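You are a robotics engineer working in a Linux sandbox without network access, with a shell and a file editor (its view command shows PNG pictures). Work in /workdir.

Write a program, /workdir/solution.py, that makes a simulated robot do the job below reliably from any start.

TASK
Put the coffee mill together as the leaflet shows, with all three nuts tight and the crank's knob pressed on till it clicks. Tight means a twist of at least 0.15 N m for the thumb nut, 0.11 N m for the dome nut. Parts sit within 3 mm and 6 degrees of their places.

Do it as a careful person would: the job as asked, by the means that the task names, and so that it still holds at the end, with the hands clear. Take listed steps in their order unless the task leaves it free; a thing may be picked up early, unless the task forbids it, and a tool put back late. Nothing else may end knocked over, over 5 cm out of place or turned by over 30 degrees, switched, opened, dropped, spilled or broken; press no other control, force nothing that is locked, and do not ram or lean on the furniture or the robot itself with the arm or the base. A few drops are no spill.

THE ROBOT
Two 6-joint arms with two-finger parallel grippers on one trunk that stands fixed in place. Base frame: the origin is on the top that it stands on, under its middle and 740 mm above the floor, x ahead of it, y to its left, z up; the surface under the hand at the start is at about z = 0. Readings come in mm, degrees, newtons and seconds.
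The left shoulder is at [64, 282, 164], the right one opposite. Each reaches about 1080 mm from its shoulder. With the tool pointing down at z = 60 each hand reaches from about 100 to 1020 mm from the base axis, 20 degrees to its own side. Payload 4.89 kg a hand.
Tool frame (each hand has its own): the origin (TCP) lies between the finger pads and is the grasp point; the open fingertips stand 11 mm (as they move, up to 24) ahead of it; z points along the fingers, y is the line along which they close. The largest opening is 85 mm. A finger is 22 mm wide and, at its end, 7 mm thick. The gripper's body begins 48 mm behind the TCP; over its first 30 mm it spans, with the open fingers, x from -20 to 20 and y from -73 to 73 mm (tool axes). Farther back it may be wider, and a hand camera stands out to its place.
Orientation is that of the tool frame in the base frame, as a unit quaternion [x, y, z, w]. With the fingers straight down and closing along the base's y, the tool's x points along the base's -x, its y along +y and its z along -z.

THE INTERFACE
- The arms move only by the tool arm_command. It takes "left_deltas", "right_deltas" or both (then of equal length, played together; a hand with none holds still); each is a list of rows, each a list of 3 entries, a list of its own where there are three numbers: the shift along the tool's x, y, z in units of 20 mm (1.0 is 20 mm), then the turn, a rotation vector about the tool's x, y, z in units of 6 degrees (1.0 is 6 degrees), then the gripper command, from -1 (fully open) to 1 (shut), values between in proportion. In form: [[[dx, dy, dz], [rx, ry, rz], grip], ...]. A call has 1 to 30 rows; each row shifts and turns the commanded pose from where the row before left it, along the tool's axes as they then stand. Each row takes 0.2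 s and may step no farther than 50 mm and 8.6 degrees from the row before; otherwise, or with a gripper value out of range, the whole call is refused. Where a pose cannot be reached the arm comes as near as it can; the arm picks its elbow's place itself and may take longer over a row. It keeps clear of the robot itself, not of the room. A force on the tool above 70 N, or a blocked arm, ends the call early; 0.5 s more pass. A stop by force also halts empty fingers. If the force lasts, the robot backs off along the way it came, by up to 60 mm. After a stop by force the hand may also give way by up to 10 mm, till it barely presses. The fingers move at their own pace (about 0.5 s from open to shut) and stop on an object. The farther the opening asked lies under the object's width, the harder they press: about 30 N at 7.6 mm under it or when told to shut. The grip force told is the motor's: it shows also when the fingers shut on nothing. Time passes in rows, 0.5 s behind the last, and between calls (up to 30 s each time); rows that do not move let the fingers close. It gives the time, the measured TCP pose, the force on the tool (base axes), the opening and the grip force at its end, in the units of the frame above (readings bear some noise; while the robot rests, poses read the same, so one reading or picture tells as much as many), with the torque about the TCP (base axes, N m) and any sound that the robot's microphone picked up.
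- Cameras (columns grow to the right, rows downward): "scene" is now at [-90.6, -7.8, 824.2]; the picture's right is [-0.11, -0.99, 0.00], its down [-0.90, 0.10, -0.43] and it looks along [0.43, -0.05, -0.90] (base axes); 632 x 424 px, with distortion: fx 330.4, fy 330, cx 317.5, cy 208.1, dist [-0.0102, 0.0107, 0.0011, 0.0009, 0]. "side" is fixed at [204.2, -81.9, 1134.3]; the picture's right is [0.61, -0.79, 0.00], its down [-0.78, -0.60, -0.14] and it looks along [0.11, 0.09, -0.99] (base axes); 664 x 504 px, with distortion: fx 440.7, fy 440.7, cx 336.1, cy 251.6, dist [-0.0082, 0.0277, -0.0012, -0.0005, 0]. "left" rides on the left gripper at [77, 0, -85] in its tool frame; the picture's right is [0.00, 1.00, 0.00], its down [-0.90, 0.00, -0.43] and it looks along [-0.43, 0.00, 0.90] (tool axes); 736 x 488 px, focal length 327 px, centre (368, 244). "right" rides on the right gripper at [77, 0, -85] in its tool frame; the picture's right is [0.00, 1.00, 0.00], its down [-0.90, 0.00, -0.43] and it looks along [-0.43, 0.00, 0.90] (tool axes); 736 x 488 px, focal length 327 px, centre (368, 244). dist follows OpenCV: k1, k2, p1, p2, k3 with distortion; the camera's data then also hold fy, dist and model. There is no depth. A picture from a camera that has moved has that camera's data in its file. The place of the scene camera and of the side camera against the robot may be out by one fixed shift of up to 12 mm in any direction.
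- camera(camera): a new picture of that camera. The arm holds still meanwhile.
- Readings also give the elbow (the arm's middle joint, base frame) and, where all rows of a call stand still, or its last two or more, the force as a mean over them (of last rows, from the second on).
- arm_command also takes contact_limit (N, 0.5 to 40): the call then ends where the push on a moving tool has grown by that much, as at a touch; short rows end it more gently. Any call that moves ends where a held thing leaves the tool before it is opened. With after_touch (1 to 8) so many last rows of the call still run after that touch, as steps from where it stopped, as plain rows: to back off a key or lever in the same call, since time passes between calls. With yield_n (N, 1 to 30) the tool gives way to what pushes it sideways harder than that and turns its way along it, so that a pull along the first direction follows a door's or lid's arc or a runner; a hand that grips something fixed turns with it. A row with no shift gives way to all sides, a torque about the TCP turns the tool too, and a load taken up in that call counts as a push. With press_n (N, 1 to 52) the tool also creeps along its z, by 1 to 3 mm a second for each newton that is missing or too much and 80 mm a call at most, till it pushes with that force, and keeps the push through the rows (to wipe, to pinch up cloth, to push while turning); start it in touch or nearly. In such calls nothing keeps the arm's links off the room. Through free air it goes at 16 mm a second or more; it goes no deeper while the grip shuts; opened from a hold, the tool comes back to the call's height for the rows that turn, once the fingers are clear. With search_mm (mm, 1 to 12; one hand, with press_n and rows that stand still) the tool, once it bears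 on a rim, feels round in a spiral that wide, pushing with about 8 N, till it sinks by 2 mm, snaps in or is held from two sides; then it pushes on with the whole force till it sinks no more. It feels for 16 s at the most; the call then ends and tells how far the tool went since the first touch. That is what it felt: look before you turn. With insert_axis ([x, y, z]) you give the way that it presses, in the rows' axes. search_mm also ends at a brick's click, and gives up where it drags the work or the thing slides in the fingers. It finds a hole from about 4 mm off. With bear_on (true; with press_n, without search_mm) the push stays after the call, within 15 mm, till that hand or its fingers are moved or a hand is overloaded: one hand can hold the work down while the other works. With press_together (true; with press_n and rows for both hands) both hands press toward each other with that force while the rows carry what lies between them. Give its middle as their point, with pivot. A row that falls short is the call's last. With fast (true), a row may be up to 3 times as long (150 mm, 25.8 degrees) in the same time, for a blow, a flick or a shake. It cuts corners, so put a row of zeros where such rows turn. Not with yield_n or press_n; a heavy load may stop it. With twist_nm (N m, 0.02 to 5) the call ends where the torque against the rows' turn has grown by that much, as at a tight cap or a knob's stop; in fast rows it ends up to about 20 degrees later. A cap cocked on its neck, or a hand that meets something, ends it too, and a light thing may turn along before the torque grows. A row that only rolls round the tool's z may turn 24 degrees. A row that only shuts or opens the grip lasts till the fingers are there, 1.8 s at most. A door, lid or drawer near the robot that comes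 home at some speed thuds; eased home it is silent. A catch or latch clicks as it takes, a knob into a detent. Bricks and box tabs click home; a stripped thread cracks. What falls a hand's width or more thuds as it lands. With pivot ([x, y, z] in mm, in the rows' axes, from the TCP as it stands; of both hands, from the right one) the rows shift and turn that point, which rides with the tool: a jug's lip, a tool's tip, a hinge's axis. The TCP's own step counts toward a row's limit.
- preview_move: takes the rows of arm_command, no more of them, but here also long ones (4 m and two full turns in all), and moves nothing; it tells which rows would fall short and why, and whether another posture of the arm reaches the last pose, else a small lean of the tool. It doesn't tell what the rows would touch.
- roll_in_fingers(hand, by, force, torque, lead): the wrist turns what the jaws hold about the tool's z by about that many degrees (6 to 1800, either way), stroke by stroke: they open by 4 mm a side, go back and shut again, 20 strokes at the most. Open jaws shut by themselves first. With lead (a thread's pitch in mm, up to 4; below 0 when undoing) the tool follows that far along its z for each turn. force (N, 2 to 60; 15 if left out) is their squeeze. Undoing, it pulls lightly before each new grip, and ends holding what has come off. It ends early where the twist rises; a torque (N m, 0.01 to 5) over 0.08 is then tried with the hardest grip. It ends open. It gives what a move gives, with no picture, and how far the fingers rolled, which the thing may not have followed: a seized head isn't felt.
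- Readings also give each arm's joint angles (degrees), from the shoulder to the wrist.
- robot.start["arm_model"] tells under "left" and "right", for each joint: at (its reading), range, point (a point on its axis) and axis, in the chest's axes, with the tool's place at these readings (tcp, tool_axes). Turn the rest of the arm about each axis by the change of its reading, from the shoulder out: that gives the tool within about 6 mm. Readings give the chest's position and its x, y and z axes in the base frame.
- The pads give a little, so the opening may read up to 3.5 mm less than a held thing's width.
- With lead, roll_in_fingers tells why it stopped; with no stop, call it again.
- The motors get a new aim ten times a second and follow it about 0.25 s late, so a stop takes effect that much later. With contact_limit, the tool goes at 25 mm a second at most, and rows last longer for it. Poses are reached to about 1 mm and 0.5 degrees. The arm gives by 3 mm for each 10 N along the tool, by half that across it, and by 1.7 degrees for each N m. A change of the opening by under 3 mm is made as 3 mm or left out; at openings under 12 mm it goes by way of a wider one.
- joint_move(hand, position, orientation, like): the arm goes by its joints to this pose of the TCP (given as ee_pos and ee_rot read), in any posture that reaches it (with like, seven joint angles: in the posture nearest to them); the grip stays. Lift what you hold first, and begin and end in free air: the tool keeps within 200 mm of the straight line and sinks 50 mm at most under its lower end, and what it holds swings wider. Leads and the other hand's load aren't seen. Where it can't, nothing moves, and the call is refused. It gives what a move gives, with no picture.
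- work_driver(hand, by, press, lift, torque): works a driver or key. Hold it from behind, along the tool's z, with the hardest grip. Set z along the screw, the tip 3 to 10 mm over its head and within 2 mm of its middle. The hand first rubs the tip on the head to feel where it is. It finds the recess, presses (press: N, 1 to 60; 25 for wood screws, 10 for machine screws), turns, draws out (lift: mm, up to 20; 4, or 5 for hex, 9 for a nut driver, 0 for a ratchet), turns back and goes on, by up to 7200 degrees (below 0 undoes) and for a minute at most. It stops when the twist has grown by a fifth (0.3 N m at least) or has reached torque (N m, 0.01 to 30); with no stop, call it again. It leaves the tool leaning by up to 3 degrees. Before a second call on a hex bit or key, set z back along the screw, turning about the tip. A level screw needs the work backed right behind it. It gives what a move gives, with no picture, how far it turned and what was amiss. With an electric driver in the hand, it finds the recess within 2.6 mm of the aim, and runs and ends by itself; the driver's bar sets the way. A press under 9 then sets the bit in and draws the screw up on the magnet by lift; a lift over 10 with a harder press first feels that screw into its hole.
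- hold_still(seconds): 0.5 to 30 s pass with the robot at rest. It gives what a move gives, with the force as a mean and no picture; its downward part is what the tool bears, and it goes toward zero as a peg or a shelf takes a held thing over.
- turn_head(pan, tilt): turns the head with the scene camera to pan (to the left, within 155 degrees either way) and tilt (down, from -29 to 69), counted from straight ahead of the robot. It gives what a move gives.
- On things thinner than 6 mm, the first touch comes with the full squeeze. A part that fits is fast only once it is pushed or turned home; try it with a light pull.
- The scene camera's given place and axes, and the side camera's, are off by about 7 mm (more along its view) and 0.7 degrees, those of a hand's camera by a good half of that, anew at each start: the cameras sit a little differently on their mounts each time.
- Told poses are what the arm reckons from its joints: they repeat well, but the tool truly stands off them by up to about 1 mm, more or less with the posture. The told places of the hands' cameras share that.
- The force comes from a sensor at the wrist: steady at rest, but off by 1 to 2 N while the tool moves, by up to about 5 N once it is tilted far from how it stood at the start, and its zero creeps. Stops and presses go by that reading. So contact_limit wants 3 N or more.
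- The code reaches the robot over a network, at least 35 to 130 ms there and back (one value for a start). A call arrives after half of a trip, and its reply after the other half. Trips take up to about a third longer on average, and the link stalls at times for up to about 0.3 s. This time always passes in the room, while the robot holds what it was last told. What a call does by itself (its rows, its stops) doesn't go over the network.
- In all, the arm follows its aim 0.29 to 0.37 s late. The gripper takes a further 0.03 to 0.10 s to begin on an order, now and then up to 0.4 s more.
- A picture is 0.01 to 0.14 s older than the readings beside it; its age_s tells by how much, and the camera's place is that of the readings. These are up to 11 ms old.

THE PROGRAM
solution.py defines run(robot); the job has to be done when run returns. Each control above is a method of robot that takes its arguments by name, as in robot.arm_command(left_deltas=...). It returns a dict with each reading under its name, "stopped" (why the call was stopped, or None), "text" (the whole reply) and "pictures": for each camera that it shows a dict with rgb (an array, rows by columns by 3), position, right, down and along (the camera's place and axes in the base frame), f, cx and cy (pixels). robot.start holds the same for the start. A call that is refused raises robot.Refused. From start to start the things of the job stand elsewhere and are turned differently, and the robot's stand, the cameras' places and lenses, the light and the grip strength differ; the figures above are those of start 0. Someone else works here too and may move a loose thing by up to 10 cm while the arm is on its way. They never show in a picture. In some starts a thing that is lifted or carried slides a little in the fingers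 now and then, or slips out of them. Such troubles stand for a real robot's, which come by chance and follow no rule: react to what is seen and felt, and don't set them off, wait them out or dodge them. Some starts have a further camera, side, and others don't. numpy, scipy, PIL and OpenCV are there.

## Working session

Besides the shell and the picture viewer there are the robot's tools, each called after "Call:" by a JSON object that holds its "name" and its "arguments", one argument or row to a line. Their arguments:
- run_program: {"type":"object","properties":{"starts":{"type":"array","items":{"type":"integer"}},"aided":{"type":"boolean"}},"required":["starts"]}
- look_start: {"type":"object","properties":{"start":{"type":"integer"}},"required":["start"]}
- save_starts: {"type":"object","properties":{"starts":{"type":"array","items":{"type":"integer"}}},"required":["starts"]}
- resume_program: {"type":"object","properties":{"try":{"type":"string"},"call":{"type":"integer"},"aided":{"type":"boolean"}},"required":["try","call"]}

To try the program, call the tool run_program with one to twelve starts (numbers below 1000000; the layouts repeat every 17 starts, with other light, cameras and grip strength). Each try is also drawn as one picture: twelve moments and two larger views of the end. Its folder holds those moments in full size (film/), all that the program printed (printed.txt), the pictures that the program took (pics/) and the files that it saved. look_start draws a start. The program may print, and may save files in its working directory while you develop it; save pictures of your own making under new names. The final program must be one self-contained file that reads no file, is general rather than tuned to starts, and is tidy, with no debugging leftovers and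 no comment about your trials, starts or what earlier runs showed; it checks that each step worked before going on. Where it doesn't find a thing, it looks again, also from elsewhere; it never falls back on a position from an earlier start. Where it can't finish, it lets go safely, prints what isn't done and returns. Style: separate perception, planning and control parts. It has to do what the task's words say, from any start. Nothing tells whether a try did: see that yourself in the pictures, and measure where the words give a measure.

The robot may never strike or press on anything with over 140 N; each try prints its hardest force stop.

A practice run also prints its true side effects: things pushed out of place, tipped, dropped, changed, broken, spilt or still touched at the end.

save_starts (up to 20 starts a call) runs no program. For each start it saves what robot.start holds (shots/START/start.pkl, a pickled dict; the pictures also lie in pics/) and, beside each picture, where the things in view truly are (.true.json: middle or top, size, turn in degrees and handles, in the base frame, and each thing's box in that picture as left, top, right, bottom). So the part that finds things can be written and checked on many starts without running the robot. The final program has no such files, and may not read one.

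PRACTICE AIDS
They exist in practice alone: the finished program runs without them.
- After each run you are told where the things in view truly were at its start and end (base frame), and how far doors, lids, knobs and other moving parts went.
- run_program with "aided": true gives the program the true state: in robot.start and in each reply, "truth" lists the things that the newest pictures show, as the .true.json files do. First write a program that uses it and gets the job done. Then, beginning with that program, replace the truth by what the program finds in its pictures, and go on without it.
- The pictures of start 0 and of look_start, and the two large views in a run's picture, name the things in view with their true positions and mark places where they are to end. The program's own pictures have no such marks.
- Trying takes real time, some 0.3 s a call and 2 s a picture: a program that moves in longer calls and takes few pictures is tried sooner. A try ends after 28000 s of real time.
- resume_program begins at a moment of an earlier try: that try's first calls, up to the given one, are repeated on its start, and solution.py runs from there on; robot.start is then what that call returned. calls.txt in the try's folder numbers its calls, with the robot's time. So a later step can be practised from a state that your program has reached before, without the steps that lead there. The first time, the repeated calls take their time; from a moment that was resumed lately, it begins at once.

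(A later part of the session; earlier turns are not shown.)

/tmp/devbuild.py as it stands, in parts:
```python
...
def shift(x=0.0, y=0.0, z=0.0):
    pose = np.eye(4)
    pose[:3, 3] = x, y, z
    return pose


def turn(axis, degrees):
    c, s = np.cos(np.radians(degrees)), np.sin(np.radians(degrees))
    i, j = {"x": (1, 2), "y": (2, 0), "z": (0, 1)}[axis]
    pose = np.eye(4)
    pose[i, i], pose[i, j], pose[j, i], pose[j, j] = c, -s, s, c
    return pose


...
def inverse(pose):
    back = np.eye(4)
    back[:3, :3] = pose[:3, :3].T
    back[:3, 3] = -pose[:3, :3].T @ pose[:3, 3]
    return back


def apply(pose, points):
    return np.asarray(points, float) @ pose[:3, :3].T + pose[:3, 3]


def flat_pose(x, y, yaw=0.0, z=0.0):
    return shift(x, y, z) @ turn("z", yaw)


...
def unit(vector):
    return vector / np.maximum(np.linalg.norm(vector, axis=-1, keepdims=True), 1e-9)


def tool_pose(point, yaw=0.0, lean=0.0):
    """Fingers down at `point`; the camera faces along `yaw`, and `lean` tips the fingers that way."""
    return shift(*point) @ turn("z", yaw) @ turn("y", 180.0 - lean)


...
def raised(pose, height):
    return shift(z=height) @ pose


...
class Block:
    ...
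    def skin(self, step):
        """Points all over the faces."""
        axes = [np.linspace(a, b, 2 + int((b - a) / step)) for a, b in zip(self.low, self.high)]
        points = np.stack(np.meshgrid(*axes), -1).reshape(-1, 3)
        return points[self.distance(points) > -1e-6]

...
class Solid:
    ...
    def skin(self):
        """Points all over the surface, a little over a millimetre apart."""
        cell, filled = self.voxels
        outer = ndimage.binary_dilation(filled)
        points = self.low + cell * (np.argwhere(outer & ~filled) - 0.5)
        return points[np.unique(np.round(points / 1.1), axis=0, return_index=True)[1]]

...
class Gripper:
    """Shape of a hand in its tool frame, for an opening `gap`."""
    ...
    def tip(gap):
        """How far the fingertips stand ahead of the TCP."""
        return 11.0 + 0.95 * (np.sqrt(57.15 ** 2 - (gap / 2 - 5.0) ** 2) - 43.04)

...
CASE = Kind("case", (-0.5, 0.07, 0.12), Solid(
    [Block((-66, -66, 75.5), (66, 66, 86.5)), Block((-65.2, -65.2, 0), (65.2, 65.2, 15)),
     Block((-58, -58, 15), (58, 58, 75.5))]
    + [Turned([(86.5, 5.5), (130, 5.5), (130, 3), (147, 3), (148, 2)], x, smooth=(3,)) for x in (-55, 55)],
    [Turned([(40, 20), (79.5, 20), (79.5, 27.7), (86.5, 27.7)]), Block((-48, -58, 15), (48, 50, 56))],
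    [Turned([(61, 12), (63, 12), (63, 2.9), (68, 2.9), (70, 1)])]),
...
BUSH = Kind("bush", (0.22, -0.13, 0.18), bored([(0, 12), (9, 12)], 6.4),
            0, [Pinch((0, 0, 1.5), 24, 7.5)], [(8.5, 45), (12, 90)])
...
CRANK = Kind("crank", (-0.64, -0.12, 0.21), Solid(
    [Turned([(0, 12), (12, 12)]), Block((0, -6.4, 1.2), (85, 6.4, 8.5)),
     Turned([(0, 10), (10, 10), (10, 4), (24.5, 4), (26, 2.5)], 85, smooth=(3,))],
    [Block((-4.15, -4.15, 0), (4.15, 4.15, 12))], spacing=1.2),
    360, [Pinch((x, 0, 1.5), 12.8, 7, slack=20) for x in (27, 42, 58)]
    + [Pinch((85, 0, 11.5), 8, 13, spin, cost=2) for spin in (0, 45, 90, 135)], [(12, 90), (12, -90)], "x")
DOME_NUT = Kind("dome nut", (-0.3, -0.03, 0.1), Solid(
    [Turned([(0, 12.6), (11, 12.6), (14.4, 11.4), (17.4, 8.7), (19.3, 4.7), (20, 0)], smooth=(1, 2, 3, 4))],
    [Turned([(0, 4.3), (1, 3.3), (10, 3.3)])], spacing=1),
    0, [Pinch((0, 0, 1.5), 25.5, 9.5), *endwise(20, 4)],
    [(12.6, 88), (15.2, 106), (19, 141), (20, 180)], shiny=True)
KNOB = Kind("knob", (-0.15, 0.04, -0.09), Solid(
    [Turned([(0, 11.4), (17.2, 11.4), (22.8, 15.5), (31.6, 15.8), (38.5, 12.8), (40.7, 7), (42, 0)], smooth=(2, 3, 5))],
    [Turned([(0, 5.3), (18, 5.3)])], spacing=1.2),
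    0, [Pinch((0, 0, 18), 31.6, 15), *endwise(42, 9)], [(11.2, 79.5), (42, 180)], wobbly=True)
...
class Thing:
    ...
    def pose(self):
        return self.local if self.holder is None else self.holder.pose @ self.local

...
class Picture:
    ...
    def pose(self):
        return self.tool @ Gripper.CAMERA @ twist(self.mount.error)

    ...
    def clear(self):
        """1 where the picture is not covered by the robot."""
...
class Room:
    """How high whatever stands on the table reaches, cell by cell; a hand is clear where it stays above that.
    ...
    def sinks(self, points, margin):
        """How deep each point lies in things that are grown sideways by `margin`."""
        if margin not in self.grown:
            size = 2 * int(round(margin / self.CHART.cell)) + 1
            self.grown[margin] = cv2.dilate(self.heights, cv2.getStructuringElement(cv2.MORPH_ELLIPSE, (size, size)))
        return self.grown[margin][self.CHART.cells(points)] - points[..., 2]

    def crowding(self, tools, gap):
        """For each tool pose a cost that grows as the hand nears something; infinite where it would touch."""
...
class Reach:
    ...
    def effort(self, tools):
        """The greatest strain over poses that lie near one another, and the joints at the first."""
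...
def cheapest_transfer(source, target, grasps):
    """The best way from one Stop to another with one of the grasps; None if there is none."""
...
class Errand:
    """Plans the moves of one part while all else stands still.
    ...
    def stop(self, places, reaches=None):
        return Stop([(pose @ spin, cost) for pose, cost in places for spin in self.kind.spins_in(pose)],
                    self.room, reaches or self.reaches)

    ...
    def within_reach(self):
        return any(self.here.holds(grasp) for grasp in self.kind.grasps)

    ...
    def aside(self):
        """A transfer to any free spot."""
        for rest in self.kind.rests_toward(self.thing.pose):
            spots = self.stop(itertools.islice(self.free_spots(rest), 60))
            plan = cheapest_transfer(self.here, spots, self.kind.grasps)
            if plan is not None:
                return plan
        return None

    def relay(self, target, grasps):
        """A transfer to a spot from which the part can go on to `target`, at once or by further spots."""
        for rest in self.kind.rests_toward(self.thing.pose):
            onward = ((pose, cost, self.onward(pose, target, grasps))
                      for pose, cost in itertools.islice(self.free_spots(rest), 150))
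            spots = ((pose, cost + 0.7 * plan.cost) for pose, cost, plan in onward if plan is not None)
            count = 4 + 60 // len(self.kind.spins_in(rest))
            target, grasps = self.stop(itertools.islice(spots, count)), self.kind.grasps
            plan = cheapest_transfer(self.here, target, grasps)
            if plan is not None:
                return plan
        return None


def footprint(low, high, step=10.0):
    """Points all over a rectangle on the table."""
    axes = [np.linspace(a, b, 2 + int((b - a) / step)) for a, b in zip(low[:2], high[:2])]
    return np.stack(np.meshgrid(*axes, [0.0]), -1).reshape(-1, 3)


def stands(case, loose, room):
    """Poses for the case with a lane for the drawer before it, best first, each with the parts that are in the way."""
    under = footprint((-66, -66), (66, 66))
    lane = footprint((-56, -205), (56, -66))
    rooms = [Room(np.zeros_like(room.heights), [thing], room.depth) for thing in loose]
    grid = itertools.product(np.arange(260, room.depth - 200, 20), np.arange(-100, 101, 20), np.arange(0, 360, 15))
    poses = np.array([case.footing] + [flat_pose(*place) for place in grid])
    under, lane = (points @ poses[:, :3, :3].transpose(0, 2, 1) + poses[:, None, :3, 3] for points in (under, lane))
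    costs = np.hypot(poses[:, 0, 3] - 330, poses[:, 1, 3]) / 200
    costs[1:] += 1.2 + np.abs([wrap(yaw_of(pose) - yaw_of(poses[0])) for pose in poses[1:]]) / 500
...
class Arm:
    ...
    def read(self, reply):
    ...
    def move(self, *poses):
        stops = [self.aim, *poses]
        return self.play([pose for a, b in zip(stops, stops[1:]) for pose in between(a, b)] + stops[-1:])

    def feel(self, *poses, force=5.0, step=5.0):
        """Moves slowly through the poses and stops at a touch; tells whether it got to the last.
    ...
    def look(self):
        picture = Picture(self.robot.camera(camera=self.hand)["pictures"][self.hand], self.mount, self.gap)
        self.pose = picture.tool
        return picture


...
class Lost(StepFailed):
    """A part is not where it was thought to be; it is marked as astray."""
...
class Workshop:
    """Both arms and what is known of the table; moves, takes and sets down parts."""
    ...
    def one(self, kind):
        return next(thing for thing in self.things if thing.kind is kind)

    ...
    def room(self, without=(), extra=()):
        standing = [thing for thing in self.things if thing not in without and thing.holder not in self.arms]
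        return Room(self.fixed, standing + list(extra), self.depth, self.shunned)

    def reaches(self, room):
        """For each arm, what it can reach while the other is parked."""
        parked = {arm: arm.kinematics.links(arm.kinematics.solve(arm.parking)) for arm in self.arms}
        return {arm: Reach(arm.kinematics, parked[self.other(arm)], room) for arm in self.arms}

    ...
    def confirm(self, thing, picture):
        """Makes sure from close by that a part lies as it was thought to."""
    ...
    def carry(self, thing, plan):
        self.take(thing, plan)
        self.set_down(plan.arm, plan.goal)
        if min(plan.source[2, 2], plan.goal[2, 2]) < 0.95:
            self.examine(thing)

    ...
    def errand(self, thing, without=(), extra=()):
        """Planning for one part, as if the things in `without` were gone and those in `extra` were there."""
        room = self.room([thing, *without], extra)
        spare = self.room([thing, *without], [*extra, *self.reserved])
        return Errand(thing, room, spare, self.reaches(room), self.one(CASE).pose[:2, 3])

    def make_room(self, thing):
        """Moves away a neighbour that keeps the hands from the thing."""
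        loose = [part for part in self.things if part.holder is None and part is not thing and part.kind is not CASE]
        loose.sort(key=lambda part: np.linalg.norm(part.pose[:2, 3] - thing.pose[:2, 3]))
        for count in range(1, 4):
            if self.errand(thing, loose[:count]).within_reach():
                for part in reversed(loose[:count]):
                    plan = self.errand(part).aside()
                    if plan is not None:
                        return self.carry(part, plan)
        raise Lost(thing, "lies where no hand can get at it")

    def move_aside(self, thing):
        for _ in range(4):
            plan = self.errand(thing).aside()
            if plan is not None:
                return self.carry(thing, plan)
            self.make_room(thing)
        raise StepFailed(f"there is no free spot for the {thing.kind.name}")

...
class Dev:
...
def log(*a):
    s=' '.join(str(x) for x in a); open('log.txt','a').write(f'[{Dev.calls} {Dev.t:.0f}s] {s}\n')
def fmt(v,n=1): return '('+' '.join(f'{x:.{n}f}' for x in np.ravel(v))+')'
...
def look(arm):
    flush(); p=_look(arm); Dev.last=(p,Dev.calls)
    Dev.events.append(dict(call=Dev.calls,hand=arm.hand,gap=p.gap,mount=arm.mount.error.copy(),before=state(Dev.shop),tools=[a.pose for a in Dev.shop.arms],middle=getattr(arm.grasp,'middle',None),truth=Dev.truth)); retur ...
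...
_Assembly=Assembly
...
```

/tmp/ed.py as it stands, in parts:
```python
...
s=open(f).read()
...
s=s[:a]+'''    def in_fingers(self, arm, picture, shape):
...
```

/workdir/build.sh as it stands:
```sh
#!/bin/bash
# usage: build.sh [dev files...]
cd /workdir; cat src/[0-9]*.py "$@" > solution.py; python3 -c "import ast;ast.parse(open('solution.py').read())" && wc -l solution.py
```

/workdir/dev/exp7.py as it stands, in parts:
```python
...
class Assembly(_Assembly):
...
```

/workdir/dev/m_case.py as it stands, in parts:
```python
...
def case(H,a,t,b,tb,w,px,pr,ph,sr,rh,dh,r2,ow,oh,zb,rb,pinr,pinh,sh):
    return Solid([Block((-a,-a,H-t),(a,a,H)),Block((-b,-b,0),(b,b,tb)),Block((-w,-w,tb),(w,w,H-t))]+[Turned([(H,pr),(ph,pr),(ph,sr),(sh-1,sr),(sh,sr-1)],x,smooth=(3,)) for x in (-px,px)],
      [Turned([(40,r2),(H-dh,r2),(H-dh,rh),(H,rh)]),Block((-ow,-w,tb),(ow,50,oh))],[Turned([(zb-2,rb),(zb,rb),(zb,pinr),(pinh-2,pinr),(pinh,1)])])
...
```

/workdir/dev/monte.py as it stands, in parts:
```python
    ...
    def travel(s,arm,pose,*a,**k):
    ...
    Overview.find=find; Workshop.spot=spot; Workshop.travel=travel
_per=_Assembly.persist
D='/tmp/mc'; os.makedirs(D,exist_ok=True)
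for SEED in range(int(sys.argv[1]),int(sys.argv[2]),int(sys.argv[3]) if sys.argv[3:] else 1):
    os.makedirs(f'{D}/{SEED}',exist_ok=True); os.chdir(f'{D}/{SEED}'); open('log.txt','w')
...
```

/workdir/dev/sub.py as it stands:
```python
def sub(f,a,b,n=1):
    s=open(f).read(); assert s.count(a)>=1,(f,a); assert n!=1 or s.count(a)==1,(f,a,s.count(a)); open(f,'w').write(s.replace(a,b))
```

```bash
cd /workdir; grep -n "def tool_pose" -A8 src/00_head.py; python3 - <<'E'
exec(open('dev/sub.py').read())
sub('src/40_planning.py','''                return plan
        return None


def footprint(''','''                return plan
        return None

    def free_lanes(self, outline):
        """Bearings and lengths, best first, of pushes along the table that leave more room round this outline."""
        lanes = []
        for bearing, length in itertools.product(range(0, 360, 15), (60, 90, 120)):
            swept = outline + np.linspace(0.1, 1, 10)[:, None, None] * turn("z", bearing)[:3, 0] * length
            x, y, _ = swept[-1].mean(axis=0)
            if self.room.sinks(swept, 3).max() <= 0 and 150 < x < self.room.depth - 80 and abs(y) < 450:
                crowded = sum((self.room.sinks(swept[-1], margin) > 0).mean() ** 0.3 for margin in (20, 32, 45, 60))
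                lanes.append((crowded + length / 200, bearing, length))
        return [lane[1:] for lane in sorted(lanes)]

    def shove(self):
        """A push with the back of a shut finger, as the arm and the tool's first and last pose; None if none fits."""
        outline = apply(self.thing.pose, self.kind.solid.skin[::7]) * [1, 1, 0]
        whole = Room(self.room.heights, [self.thing], self.room.depth)
        for bearing, length in self.free_lanes(outline):
            lane = flat_pose(*outline.mean(axis=0)[:2], bearing)
            rear = apply(inverse(lane), outline)[:, 0].min()
            for lean, back, yaw in itertools.product((0, 15, -15, 30, -30, 45, -45), (18, 26, 36), (90, -90)):
                tools = [lane @ tool_pose((x, 0, 3 + abs(lean) / 5), yaw, lean) @ shift(z=-Gripper.tip(0))
                         for x in np.linspace(rear - back, rear + length - 10, 6)]
                if whole.crowding(tools[:1], 0)[0] < np.inf and self.room.crowding(tools, 0).max() < np.inf:
                    for arm, reach in self.reaches.items():
                        if reach.effort(tools + [raised(tools[0], 70), raised(tools[-1], 70)])[0] < 3:
                            return arm, tools[0], tools[-1]
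        return None


def footprint(''')
f='src/60_hands.py'
sub(f,'''    def make_room(self, thing):
        """Moves away a neighbour that keeps the hands from the thing."""
''','''    def nudge(self, thing):
        """Pushes a part along the table, if there is a way, to where it has more room."""
        plan = self.errand(thing).shove()
        if plan is not None:
            arm, start, end = plan
            self.travel(arm, raised(start, 70), 0)
            self.confirm(thing, arm.look())
            if arm.feel(raised(start, 60), start, force=6.0):
                arm.feel(end, force=8.0)
            arm.move(raised(arm.aim, 70))

    def make_room(self, thing):
        """Moves away a neighbour that keeps the hands from the thing; as a last resort, pushes the thing clear."""
''')
sub(f,'''                        return self.carry(part, plan)
        raise Lost(''','''                        return self.carry(part, plan)
        if any(np.linalg.norm(miss - thing.pose[:2, 3]) < 15 for miss in thing.misses):
            self.nudge(thing)
        raise Lost(''')
sub(f,'''                return plan
            else:
                self.make_room(thing)
''','''                return plan
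            elif errand.within_reach():
                self.move_aside(thing)
            else:
                self.make_room(thing)
''')
sub('dev/monte.py','''_per=_Assembly.persist
''','''_shove=Errand.shove; _nudge=Workshop.nudge
def shove(e):
    t0=time.time(); p=Dev.plan=_shove(e); log('SHOVE',e.kind.name,p and (fmt(p[1][:3,3],0),fmt(p[2][:3,3],0),round(np.degrees(np.arccos(-p[1][2,2])))),'%.1fs'%(time.time()-t0)); return p
def nudge(s,t):
    _nudge(s,t)
    if Dev.plan: d=(Dev.plan[2]-Dev.plan[1])[:3,3]; t.truth=shift(*(d-12*unit(d)))@t.pose
Errand.shove=shove; Workshop.nudge=nudge
''')
sub('dev/monte.py',"for SEED in range(int(sys.argv[1]),int(sys.argv[2]),int(sys.argv[3]) if sys.argv[3:] else 1):","for SEED in (map(int,sys.argv[2:]) if sys.argv[1]=='only' else range(int(sys.argv[1]),int(sys.argv[2]),int(sys.argv[3]) if sys.argv[3:] else 1)):")
E
cat /tmp/mc0.txt /tmp/mc1.txt | wc -l;  cat /tmp/mc0.txt /tmp/mc1.txt | grep -v " ok "; pkill -f monte.py
cat src/[0-9]*.py dev/hooks.py dev/exp7.py > /tmp/devbuild.py; export OMP_NUM_THREADS=1 P=2; (timeout 560 python3 dev/monte.py only 122 128 > /tmp/ma.txt 2>&1 &) ; timeout 560 python3 dev/monte.py only 109 129 137 > /tmp/mb.txt 2>&1; cat /tmp/ma.txt /tmp/mb.txt; grep SHOVE /tmp/mc/{122,128,109,129,137}/log.txt
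```

```text
85:def tool_pose(point, yaw=0.0, lean=0.0):
86-    """Fingers down at `point`; the camera faces along `yaw`, and `lean` tips the fingers that way."""
87-    return shift(*point) @ turn("z", yaw) @ turn("y", 180.0 - lean)
88-
89-
90-def tool_yaw(pose):
91-    return np.degrees(np.arctan2(-pose[0, 1], pose[1, 1]))
92-
93-
55
122 3 : the bush lies where no hand can get at it. Not done: fit the bush retries 11 89
128 9 : no hand can bring the crank to its place. Not done: fit the crank retries 13 347
109 7 : the hopper lies where no hand can get at it. Not done: fit the hopper retries 9 96
129 10 : the bush lies where no hand can get at it. Not done: fit the bush retries 13 97
135 16 : the left arm has no clear way to [ 553. -117.  123.]. Not done: check that the drawer is shut. retries 12 45
137 1 : the bush lies where no hand can get at it. Not done: fit the bush retries 13 103
122 3 ok retries 13 140
128 9 ok retries 8 88
109 7 : the hopper lies where no hand can get at it. Not done: fit the hopper retries 9 98
129 10 ok retries 12 108
137 1 ok retries 13 92
/tmp/mc/122/log.txt:[232 526s] SHOVE bush ('(246 10 29)', '(221 104 29)', 15) 0.4s
/tmp/mc/122/log.txt:[327 717s] SHOVE bush ('(400 132 30)', '(276 165 30)', 30) 0.9s
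/tmp/mc/109/log.txt:[166 362s] SHOVE hopper None 0.4s
/tmp/mc/109/log.txt:[178 386s] SHOVE hopper None 0.4s
/tmp/mc/109/log.txt:[190 410s] SHOVE hopper None 0.4s
/tmp/mc/109/log.txt:[202 434s] SHOVE hopper None 0.4s
/tmp/mc/109/log.txt:[214 458s] SHOVE hopper None 0.4s
/tmp/mc/109/log.txt:[226 481s] SHOVE hopper None 0.5s
/tmp/mc/109/log.txt:[238 505s] SHOVE hopper None 0.4s
/tmp/mc/129/log.txt:[308 694s] SHOVE bush ('(352 -38 30)', '(288 73 30)', 30) 0.6s
/tmp/mc/137/log.txt:[282 647s] SHOVE bush ('(437 2 29)', '(326 66 29)', 45) 0.5s
```

```bash
cd /workdir; python3 - <<'E'
exec(open('dev/sub.py').read())
sub('src/40_planning.py',"(18, 26, 36), (90, -90)","(18, 26, 40, 60), (90, -90)")
sub('dev/monte.py',"    t0=time.time(); p=Dev.plan","    log('LANES',e.free_lanes(apply(e.thing.pose, e.kind.solid.skin[::7]) * [1, 1, 0])[:12]); t0=time.time(); p=Dev.plan")
E
cat src/[0-9]*.py dev/hooks.py dev/exp7.py > /tmp/devbuild.py; export OMP_NUM_THREADS=1 P=2;  timeout 560 python3 dev/monte.py only 109;  grep -E "SHOVE|LANES" /tmp/mc/109/log.txt | head
```

```text
109 7 : the hopper lies where no hand can get at it. Not done: fit the hopper retries 9 93
[166 362s] LANES [(105, 60), (90, 60)]
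[166 362s] SHOVE hopper None 0.1s
[178 386s] LANES [(105, 60), (90, 60)]
[178 386s] SHOVE hopper None 0.1s
[190 410s] LANES [(105, 60), (90, 60)]
[190 410s] SHOVE hopper None 0.1s
[202 434s] LANES [(105, 60), (90, 60)]
[202 434s] SHOVE hopper None 0.1s
[214 458s] LANES [(105, 60), (90, 60)]
[214 458s] SHOVE hopper None 0.1s
```

```bash
cd /workdir; cat > dev/exp9.py <<'E'

STUCK=set()
_wr=Errand.within_reach; _as=Errand.aside; _nudge=Workshop.nudge; _shove=Errand.shove
Errand.within_reach=lambda e: e.thing not in STUCK and _wr(e)
Errand.aside=lambda e: None if e.thing in STUCK else _as(e)
def _sh(e):
    p=_shove(e); log('SHOVE',e.kind.name,fmt(e.thing.pose[:3,3],0),p and (fmt(p[1][:3,3],0),fmt(p[2][:3,3],0),round(np.degrees(np.arccos(-p[1][2,2]))))); return p
def _nu(s,t): _nudge(s,t); STUCK.discard(t)
Errand.shove=_sh; Workshop.nudge=_nu
def _only(s):
    def beside(kind):
        t=s.one(kind); e=s.errand(t); case=s.one(CASE)
        if kind is not KNOB:
            for gap in (8,13,18):
                r=66+kind.solid.high[0]+gap
                goals=[(flat_pose(*apply(case.pose,p)[:2]),0.0) for p in ((r,10,0),(-r,10,0),(0,r,0))]
                plan=cheapest_transfer(e.here,e.stop(goals),kind.grasps)
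                if plan: s.carry(t,plan); break
        STUCK.add(t)
    out=[("find the parts", s.explore), ("put in the drawer", s.fit_drawer)]
    for k in (BUSH,KNOB,DOME_NUT,CRANK):
        if k is CRANK: out.append(('x x crank',lambda:STUCK.add(s.one(CRANK))))
        else: out.append(('x x beside',functools.partial(beside,k)))
        out.append(('x x aside',lambda k=k:s.move_aside(s.one(k))))
    return out
Assembly.ONLY=staticmethod(_only)
E
./build.sh dev/hooks.py dev/exp7.py dev/exp9.py; cd /workdir; export OMP_NUM_THREADS=1 P=2; nohup python3 dev/monte.py 160 400 2 > /tmp/mc0.txt 2>&1 &
cd /workdir; OMP_NUM_THREADS=1 P=2 nohup python3 dev/monte.py 161 400 2 > /tmp/mc1.txt 2>&1 &
sleep 1
```

```text
2628 solution.py
```

Call:
{"name": "run_program", "arguments": {
  "starts": [52,56,57,33],
  "aided": true
}}

```text
start 52: the program ran to its end; ended at 779 s after 313 calls; force stops 0; side effects: none; picture: runs/024_start52/film.png
truly, at the start (base frame, mm): coffee mill case middle [333.0, -72.0, 74.0], turned -97.0 degrees; grounds drawer middle [374.0, 89.0, 23.0], turned 87.0 degrees; burr shaft middle [329.0, -273.0, 58.0], turned 61.0 degrees; ring burr middle [150.0, 50.0, 10.0], turned 44.0 degrees; copper hopper middle [524.0, -351.0, 20.0], turned -133.0 degrees; mill bridge middle [252.0, 116.0, 5.0], turned -85.0 degrees; nylon bush middle [451.0, -13.0, 5.0], turned 54.0 degrees; setting wheel middle [208.0, -305.0, 4.0], turned -131.0 degrees; mill crank middle [125.0, 178.0, 13.0], turned -52.0 degrees; thumb nut middle [439.0, 193.0, 7.0], turned 86.0 degrees; thumb nut middle [304.0, 254.0, 7.0], turned -147.0 degrees; dome nut middle [219.0, -198.0, 10.0], turned -88.0 degrees; crank knob middle [322.0, -354.0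, 15.0], turned -60.0 degrees; mill leaflet middle [623.0, -27.0, 133.0], turned -88.0 degrees
truly, at the end (base frame, mm): coffee mill case middle [337.0, -72.0, 74.0], turned -97.0 degrees; grounds drawer middle [318.0, -69.0, 37.0], turned -97.0 degrees; burr shaft middle [329.0, -273.0, 58.0], turned 61.0 degrees; ring burr middle [150.0, 50.0, 10.0], turned 44.0 degrees; copper hopper middle [524.0, -351.0, 20.0], turned -133.0 degrees; mill bridge middle [252.0, 116.0, 5.0], turned -85.0 degrees; nylon bush middle [406.0, -225.0, 5.0], turned 67.0 degrees; setting wheel middle [208.0, -305.0, 4.0], turned -131.0 degrees; mill crank middle [357.0, 148.0, 13.0], turned -60.0 degrees; thumb nut middle [439.0, 193.0, 7.0], turned 86.0 degrees; thumb nut middle [304.0, 254.0, 7.0], turned -147.0 degrees; dome nut middle [352.0, 43.0, 10.0], turned -79.0 degrees; crank knob middle [356.0, -375.0, 15.0], turned -118.0 degrees; spacer sleeve middle [445.0, 485.0, 22.0], turned 90.0 degrees; espresso coffee pod middle [345.0, 433.0, 22.0], turned -64.0 degrees; espresso coffee pod middle [345.0, 515.0, 22.0], turned -81.0 degrees
Trying again: the bush lies where no hand can get at it.
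Trying again: the bush lies where no hand can get at it.
Trying again: the knob lies where no hand can get at it.
Trying again: the knob lies where no hand can get at it.
Trying again: the left arm has no clear way to [ 278. -397.   77.].
Trying again: the left arm has no clear way to [ 278. -397.   77.].
Trying again: the dome nut is not as it seemed: the fingers closed to 0.0 mm on it.
Trying again: the dome nut lies where no hand can get at it.
Trying again: the dome nut lies where no hand can get at it.
Trying again: the dome nut is not as it seemed: the fingers closed to 24.0 mm on it.
Trying again: the crank lies where no hand can get at it.
Trying again: the crank lies where no hand can get at it.
The coffee mill is put together.
t 779.0 calls 313 cpu 189

start 56: the program ran to its end; ended at 653 s after 271 calls; force stops 0; side effects: none; picture: runs/024_start56/film.png
truly, at the start (base frame, mm): coffee mill case middle [346.0, -7.0, 74.0], turned 57.0 degrees; grounds drawer middle [81.0, 187.0, 23.0], turned 47.0 degrees; burr shaft middle [399.0, -381.0, 58.0], turned -173.0 degrees; ring burr middle [234.0, -341.0, 10.0], turned -92.0 degrees; copper hopper middle [386.0, -177.0, 20.0], turned -77.0 degrees; mill bridge middle [496.0, 263.0, 5.0], turned 63.0 degrees; nylon bush middle [374.0, 123.0, 5.0], turned 12.0 degrees; setting wheel middle [198.0, -75.0, 4.0], turned -136.0 degrees; mill crank middle [321.0, 233.0, 13.0], turned 74.0 degrees; thumb nut middle [472.0, 49.0, 7.0], turned 27.0 degrees; thumb nut middle [223.0, 10.0, 7.0], turned 89.0 degrees; dome nut middle [224.0, -160.0, 10.0], turned 116.0 degrees; crank knob middle [478.0, -320.0, 15.0], turned 117.0 degrees; mill leaflet middle [619.0, -90.0, 133.0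], turned -90.0 degrees
truly, at the end (base frame, mm): coffee mill case middle [339.0, 4.0, 74.0], turned 29.0 degrees; grounds drawer middle [348.0, -12.0, 37.0], turned 29.0 degrees; burr shaft middle [399.0, -381.0, 58.0], turned -173.0 degrees; ring burr middle [234.0, -341.0, 10.0], turned -92.0 degrees; copper hopper middle [306.0, -224.0, 20.0], turned -93.0 degrees; mill bridge middle [496.0, 263.0, 5.0], turned 63.0 degrees; nylon bush middle [381.0, 151.0, 5.0], turned 53.0 degrees; setting wheel middle [198.0, -75.0, 4.0], turned -136.0 degrees; mill crank middle [332.0, 227.0, 13.0], turned 60.0 degrees; thumb nut middle [472.0, 49.0, 7.0], turned 27.0 degrees; thumb nut middle [223.0, 10.0, 7.0], turned 89.0 degrees; dome nut middle [281.0, 125.0, 10.0], turned 119.0 degrees; crank knob middle [406.0, -274.0, 21.0], turned 94.0 degrees; spacer sleeve middle [445.0, 435.0, 22.0], turned 90.0 degrees; espresso coffee pod middle [345.0, 465.0, 22.0], turned -81.0 degrees; espresso coffee pod middle [345.0, 383.0, 22.0], turned -64.0 degrees
Trying again: the bush lies where no hand can get at it.
Trying again: the bush lies where no hand can get at it.
Trying again: the knob lies where no hand can get at it.
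Trying again: the knob lies where no hand can get at it.
Trying again: the dome nut lies where no hand can get at it.
Trying again: the dome nut lies where no hand can get at it.
Trying again: the crank lies where no hand can get at it.
Trying again: the crank lies where no hand can get at it.
The coffee mill is put together.
t 653.0 calls 271 cpu 162

start 57: the program ran to its end; ended at 609 s after 251 calls; force stops 0; side effects: none; picture: runs/024_start57/film.png
truly, at the start (base frame, mm): coffee mill case middle [405.0, 19.0, 74.0], turned -75.0 degrees; grounds drawer middle [169.0, 88.0, 23.0], turned -85.0 degrees; burr shaft middle [465.0, -112.0, 58.0], turned -128.0 degrees; ring burr middle [538.0, -253.0, 10.0], turned -92.0 degrees; copper hopper middle [100.0, -198.0, 20.0], turned -132.0 degrees; mill bridge middle [485.0, 332.0, 5.0], turned -31.0 degrees; nylon bush middle [226.0, 264.0, 5.0], turned -117.0 degrees; setting wheel middle [163.0, -13.0, 4.0], turned -104.0 degrees; mill crank middle [429.0, 181.0, 13.0], turned -96.0 degrees; thumb nut middle [328.0, 147.0, 7.0], turned -72.0 degrees; thumb nut middle [211.0, 402.0, 7.0], turned 88.0 degrees; dome nut middle [278.0, -127.0, 10.0], turned 102.0 degrees; crank knob middle [442.0, -326.0, 15.0], turned -3.0 degrees; mill leaflet middle [616.0, 48.0, 133.0], turned -89.0 degrees
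truly, at the end (base frame, mm): coffee mill case middle [409.0, 20.0, 74.0], turned -76.0 degrees; grounds drawer middle [391.0, 14.0, 37.0], turned -76.0 degrees; burr shaft middle [465.0, -112.0, 58.0], turned -128.0 degrees; ring burr middle [538.0, -253.0, 10.0], turned -92.0 degrees; copper hopper middle [100.0, -198.0, 20.0], turned -132.0 degrees; mill bridge middle [485.0, 332.0, 5.0], turned -31.0 degrees; nylon bush middle [356.0, 226.0, 5.0], turned -94.0 degrees; setting wheel middle [163.0, -13.0, 4.0], turned -104.0 degrees; mill crank middle [430.0, 199.0, 13.0], turned -90.0 degrees; thumb nut middle [328.0, 147.0, 7.0], turned -72.0 degrees; thumb nut middle [211.0, 402.0, 7.0], turned 88.0 degrees; dome nut middle [255.0, 77.0, 10.0], turned 69.0 degrees; crank knob middle [356.0, -125.0, 21.0], turned 82.0 degrees; espresso coffee pod middle [345.0, 483.0, 22.0], turned -64.0 degrees; spacer sleeve middle [445.0, 535.0, 22.0], turned 90.0 degrees; espresso coffee pod middle [345.0, 565.0, 22.0], turned -81.0 degrees
Trying again: the bush lies where no hand can get at it.
Trying again: the bush lies where no hand can get at it.
Trying again: the knob lies where no hand can get at it.
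Trying again: the knob lies where no hand can get at it.
Trying again: the dome nut lies where no hand can get at it.
Trying again: the dome nut lies where no hand can get at it.
Trying again: the dome nut lies where no hand can get at it.
Trying again: the crank lies where no hand can get at it.
Trying again: the crank lies where no hand can get at it.
The coffee mill is put together.
t 608.8 calls 251 cpu 168

start 33: the program ran to its end; ended at 685 s after 274 calls; force stops 0; side effects: none; picture: runs/024_start33/film.png
truly, at the start (base frame, mm): coffee mill case middle [259.0, -27.0, 74.0], turned 84.0 degrees; grounds drawer middle [224.0, 290.0, 23.0], turned 104.0 degrees; burr shaft middle [456.0, 1.0, 58.0], turned -65.0 degrees; ring burr middle [282.0, -216.0, 10.0], turned 75.0 degrees; copper hopper middle [409.0, -165.0, 20.0], turned 159.0 degrees; mill bridge middle [368.0, 13.0, 5.0], turned -98.0 degrees; nylon bush middle [136.0, 71.0, 5.0], turned -170.0 degrees; setting wheel middle [280.0, -404.0, 4.0], turned -128.0 degrees; mill crank middle [311.0, 117.0, 13.0], turned 83.0 degrees; thumb nut middle [281.0, -139.0, 7.0], turned -90.0 degrees; thumb nut middle [381.0, 254.0, 7.0], turned -75.0 degrees; dome nut middle [180.0, -235.0, 10.0], turned 85.0 degrees; crank knob middle [517.0, -347.0, 15.0], turned 46.0 degrees; mill leaflet middle [622.0, 21.0, 133.0], turned -89.0 degrees; tap leaflet middle [434.0, -770.0, 133.0], turned -90.0 degrees
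truly, at the end (base frame, mm): coffee mill case middle [256.0, -27.0, 74.0], turned 84.0 degrees; grounds drawer middle [275.0, -30.0, 37.0], turned 84.0 degrees; burr shaft middle [354.0, -276.0, 58.0], turned -65.0 degrees; ring burr middle [282.0, -216.0, 10.0], turned 75.0 degrees; copper hopper middle [409.0, -165.0, 20.0], turned 159.0 degrees; mill bridge middle [406.0, 125.0, 5.0], turned -90.0 degrees; nylon bush middle [230.0, 125.0, 5.0], turned -5.0 degrees; setting wheel middle [280.0, -404.0, 4.0], turned -128.0 degrees; mill crank middle [330.0, 126.0, 13.0], turned 90.0 degrees; thumb nut middle [281.0, -139.0, 7.0], turned -90.0 degrees; thumb nut middle [381.0, 254.0, 7.0], turned -75.0 degrees; dome nut middle [305.0, 251.0, 10.0], turned -145.0 degrees; crank knob middle [405.0, -50.0, 21.0], turned 113.0 degrees; spacer sleeve middle [445.0, 485.0, 22.0], turned 90.0 degrees; espresso coffee pod middle [345.0, 433.0, 22.0], turned -64.0 degrees; espresso coffee pod middle [345.0, 515.0, 22.0], turned -81.0 degrees
Trying again: the bush lies where no hand can get at it.
Trying again: the bush lies where no hand can get at it.
Trying again: the knob lies where no hand can get at it.
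Trying again: the knob lies where no hand can get at it.
Trying again: the dome nut lies where no hand can get at it.
Trying again: the dome nut lies where no hand can get at it.
Trying again: the crank lies where no hand can get at it.
Trying again: the crank lies where no hand can get at it.
The coffee mill is put together.
t 684.6 calls 274 cpu 159
```

```bash
cd /workdir; ls; ls v; cat build.sh; wc -l src/*.py; pgrep -af monte; cat /tmp/mc0.txt /tmp/mc1.txt | wc -l; grep -hv " ok " /tmp/mc0.txt /tmp/mc1.txt | head -40
```

```text
build.sh
dev
pics
runs
shots
solution.py
src
src_015
src_021
start0
tools_mont.py
v
a.png
b.png
c0.png
c1.png
c10.png
c11.png
c12.png
c13.png
c14.png
c15.png
c16.png
c17.png
c18.png
c19.png
c2.png
c20.png
c21.png
c22.png
c23.png
c24.png
c25.png
c26.png
c27.png
c28.png
c29.png
c3.png
c30.png
c31.png
c32.png
c33.png
c34.png
c35.png
c36.png
c37.png
c38.png
c4.png
c5.png
c6.png
c7.png
c8.png
c9.png
caps.pkl
case7.pkl
e.png
e1.png
e2.png
e3.png
f0.png
f1.png
f10.png
f11.png
f12.png
f13.png
f14.png
f15.png
f16.png
f17.png
f18.png
f19.png
f2.png
f20.png
f21.png
f22.png
f23.png
f24.png
f25.png
f26.png
f27.png
f28.png
f29.png
f3.png
f30.png
f31.png
f32.png
f33.png
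f34.png
f35.png
f36.png
f37.png
f38.png
f4.png
f5.png
f6.png
f7.png
f8.png
f9.png
final_a.py
l0.png
l1.png
l2.png
l3.png
l4.png
l5.png
s0.png
s00.png
s01.png
s02.png
s03.png
s04.png
s05.png
s06.png
s07.png
s1.png
s10.png
s11.png
s12.png
s13.png
s14.png
s15.png
s16.png
s17.png
s2.png
s3.png
s4.png
s5.png
s6.png
s7.png
s8.png
s9.png
#!/bin/bash
# usage: build.sh [dev files...]
cd /workdir; cat src/[0-9]*.py "$@" > solution.py; python3 -c "import ast;ast.parse(open('solution.py').read())" && wc -l solution.py
   104 src/00_head.py
   194 src/10_solids.py
    49 src/15_gripper.py
   206 src/20_parts.py
   295 src/30_vision.py
   182 src/35_search.py
   370 src/40_planning.py
   109 src/50_arm.py
   315 src/60_hands.py
   131 src/65_scout.py
   532 src/70_job.py
  2487 total
23
168 15 : the left arm has no clear way to [ 144. -188.  123.]. Not done: check that the drawer is shut. retries 15 99
```

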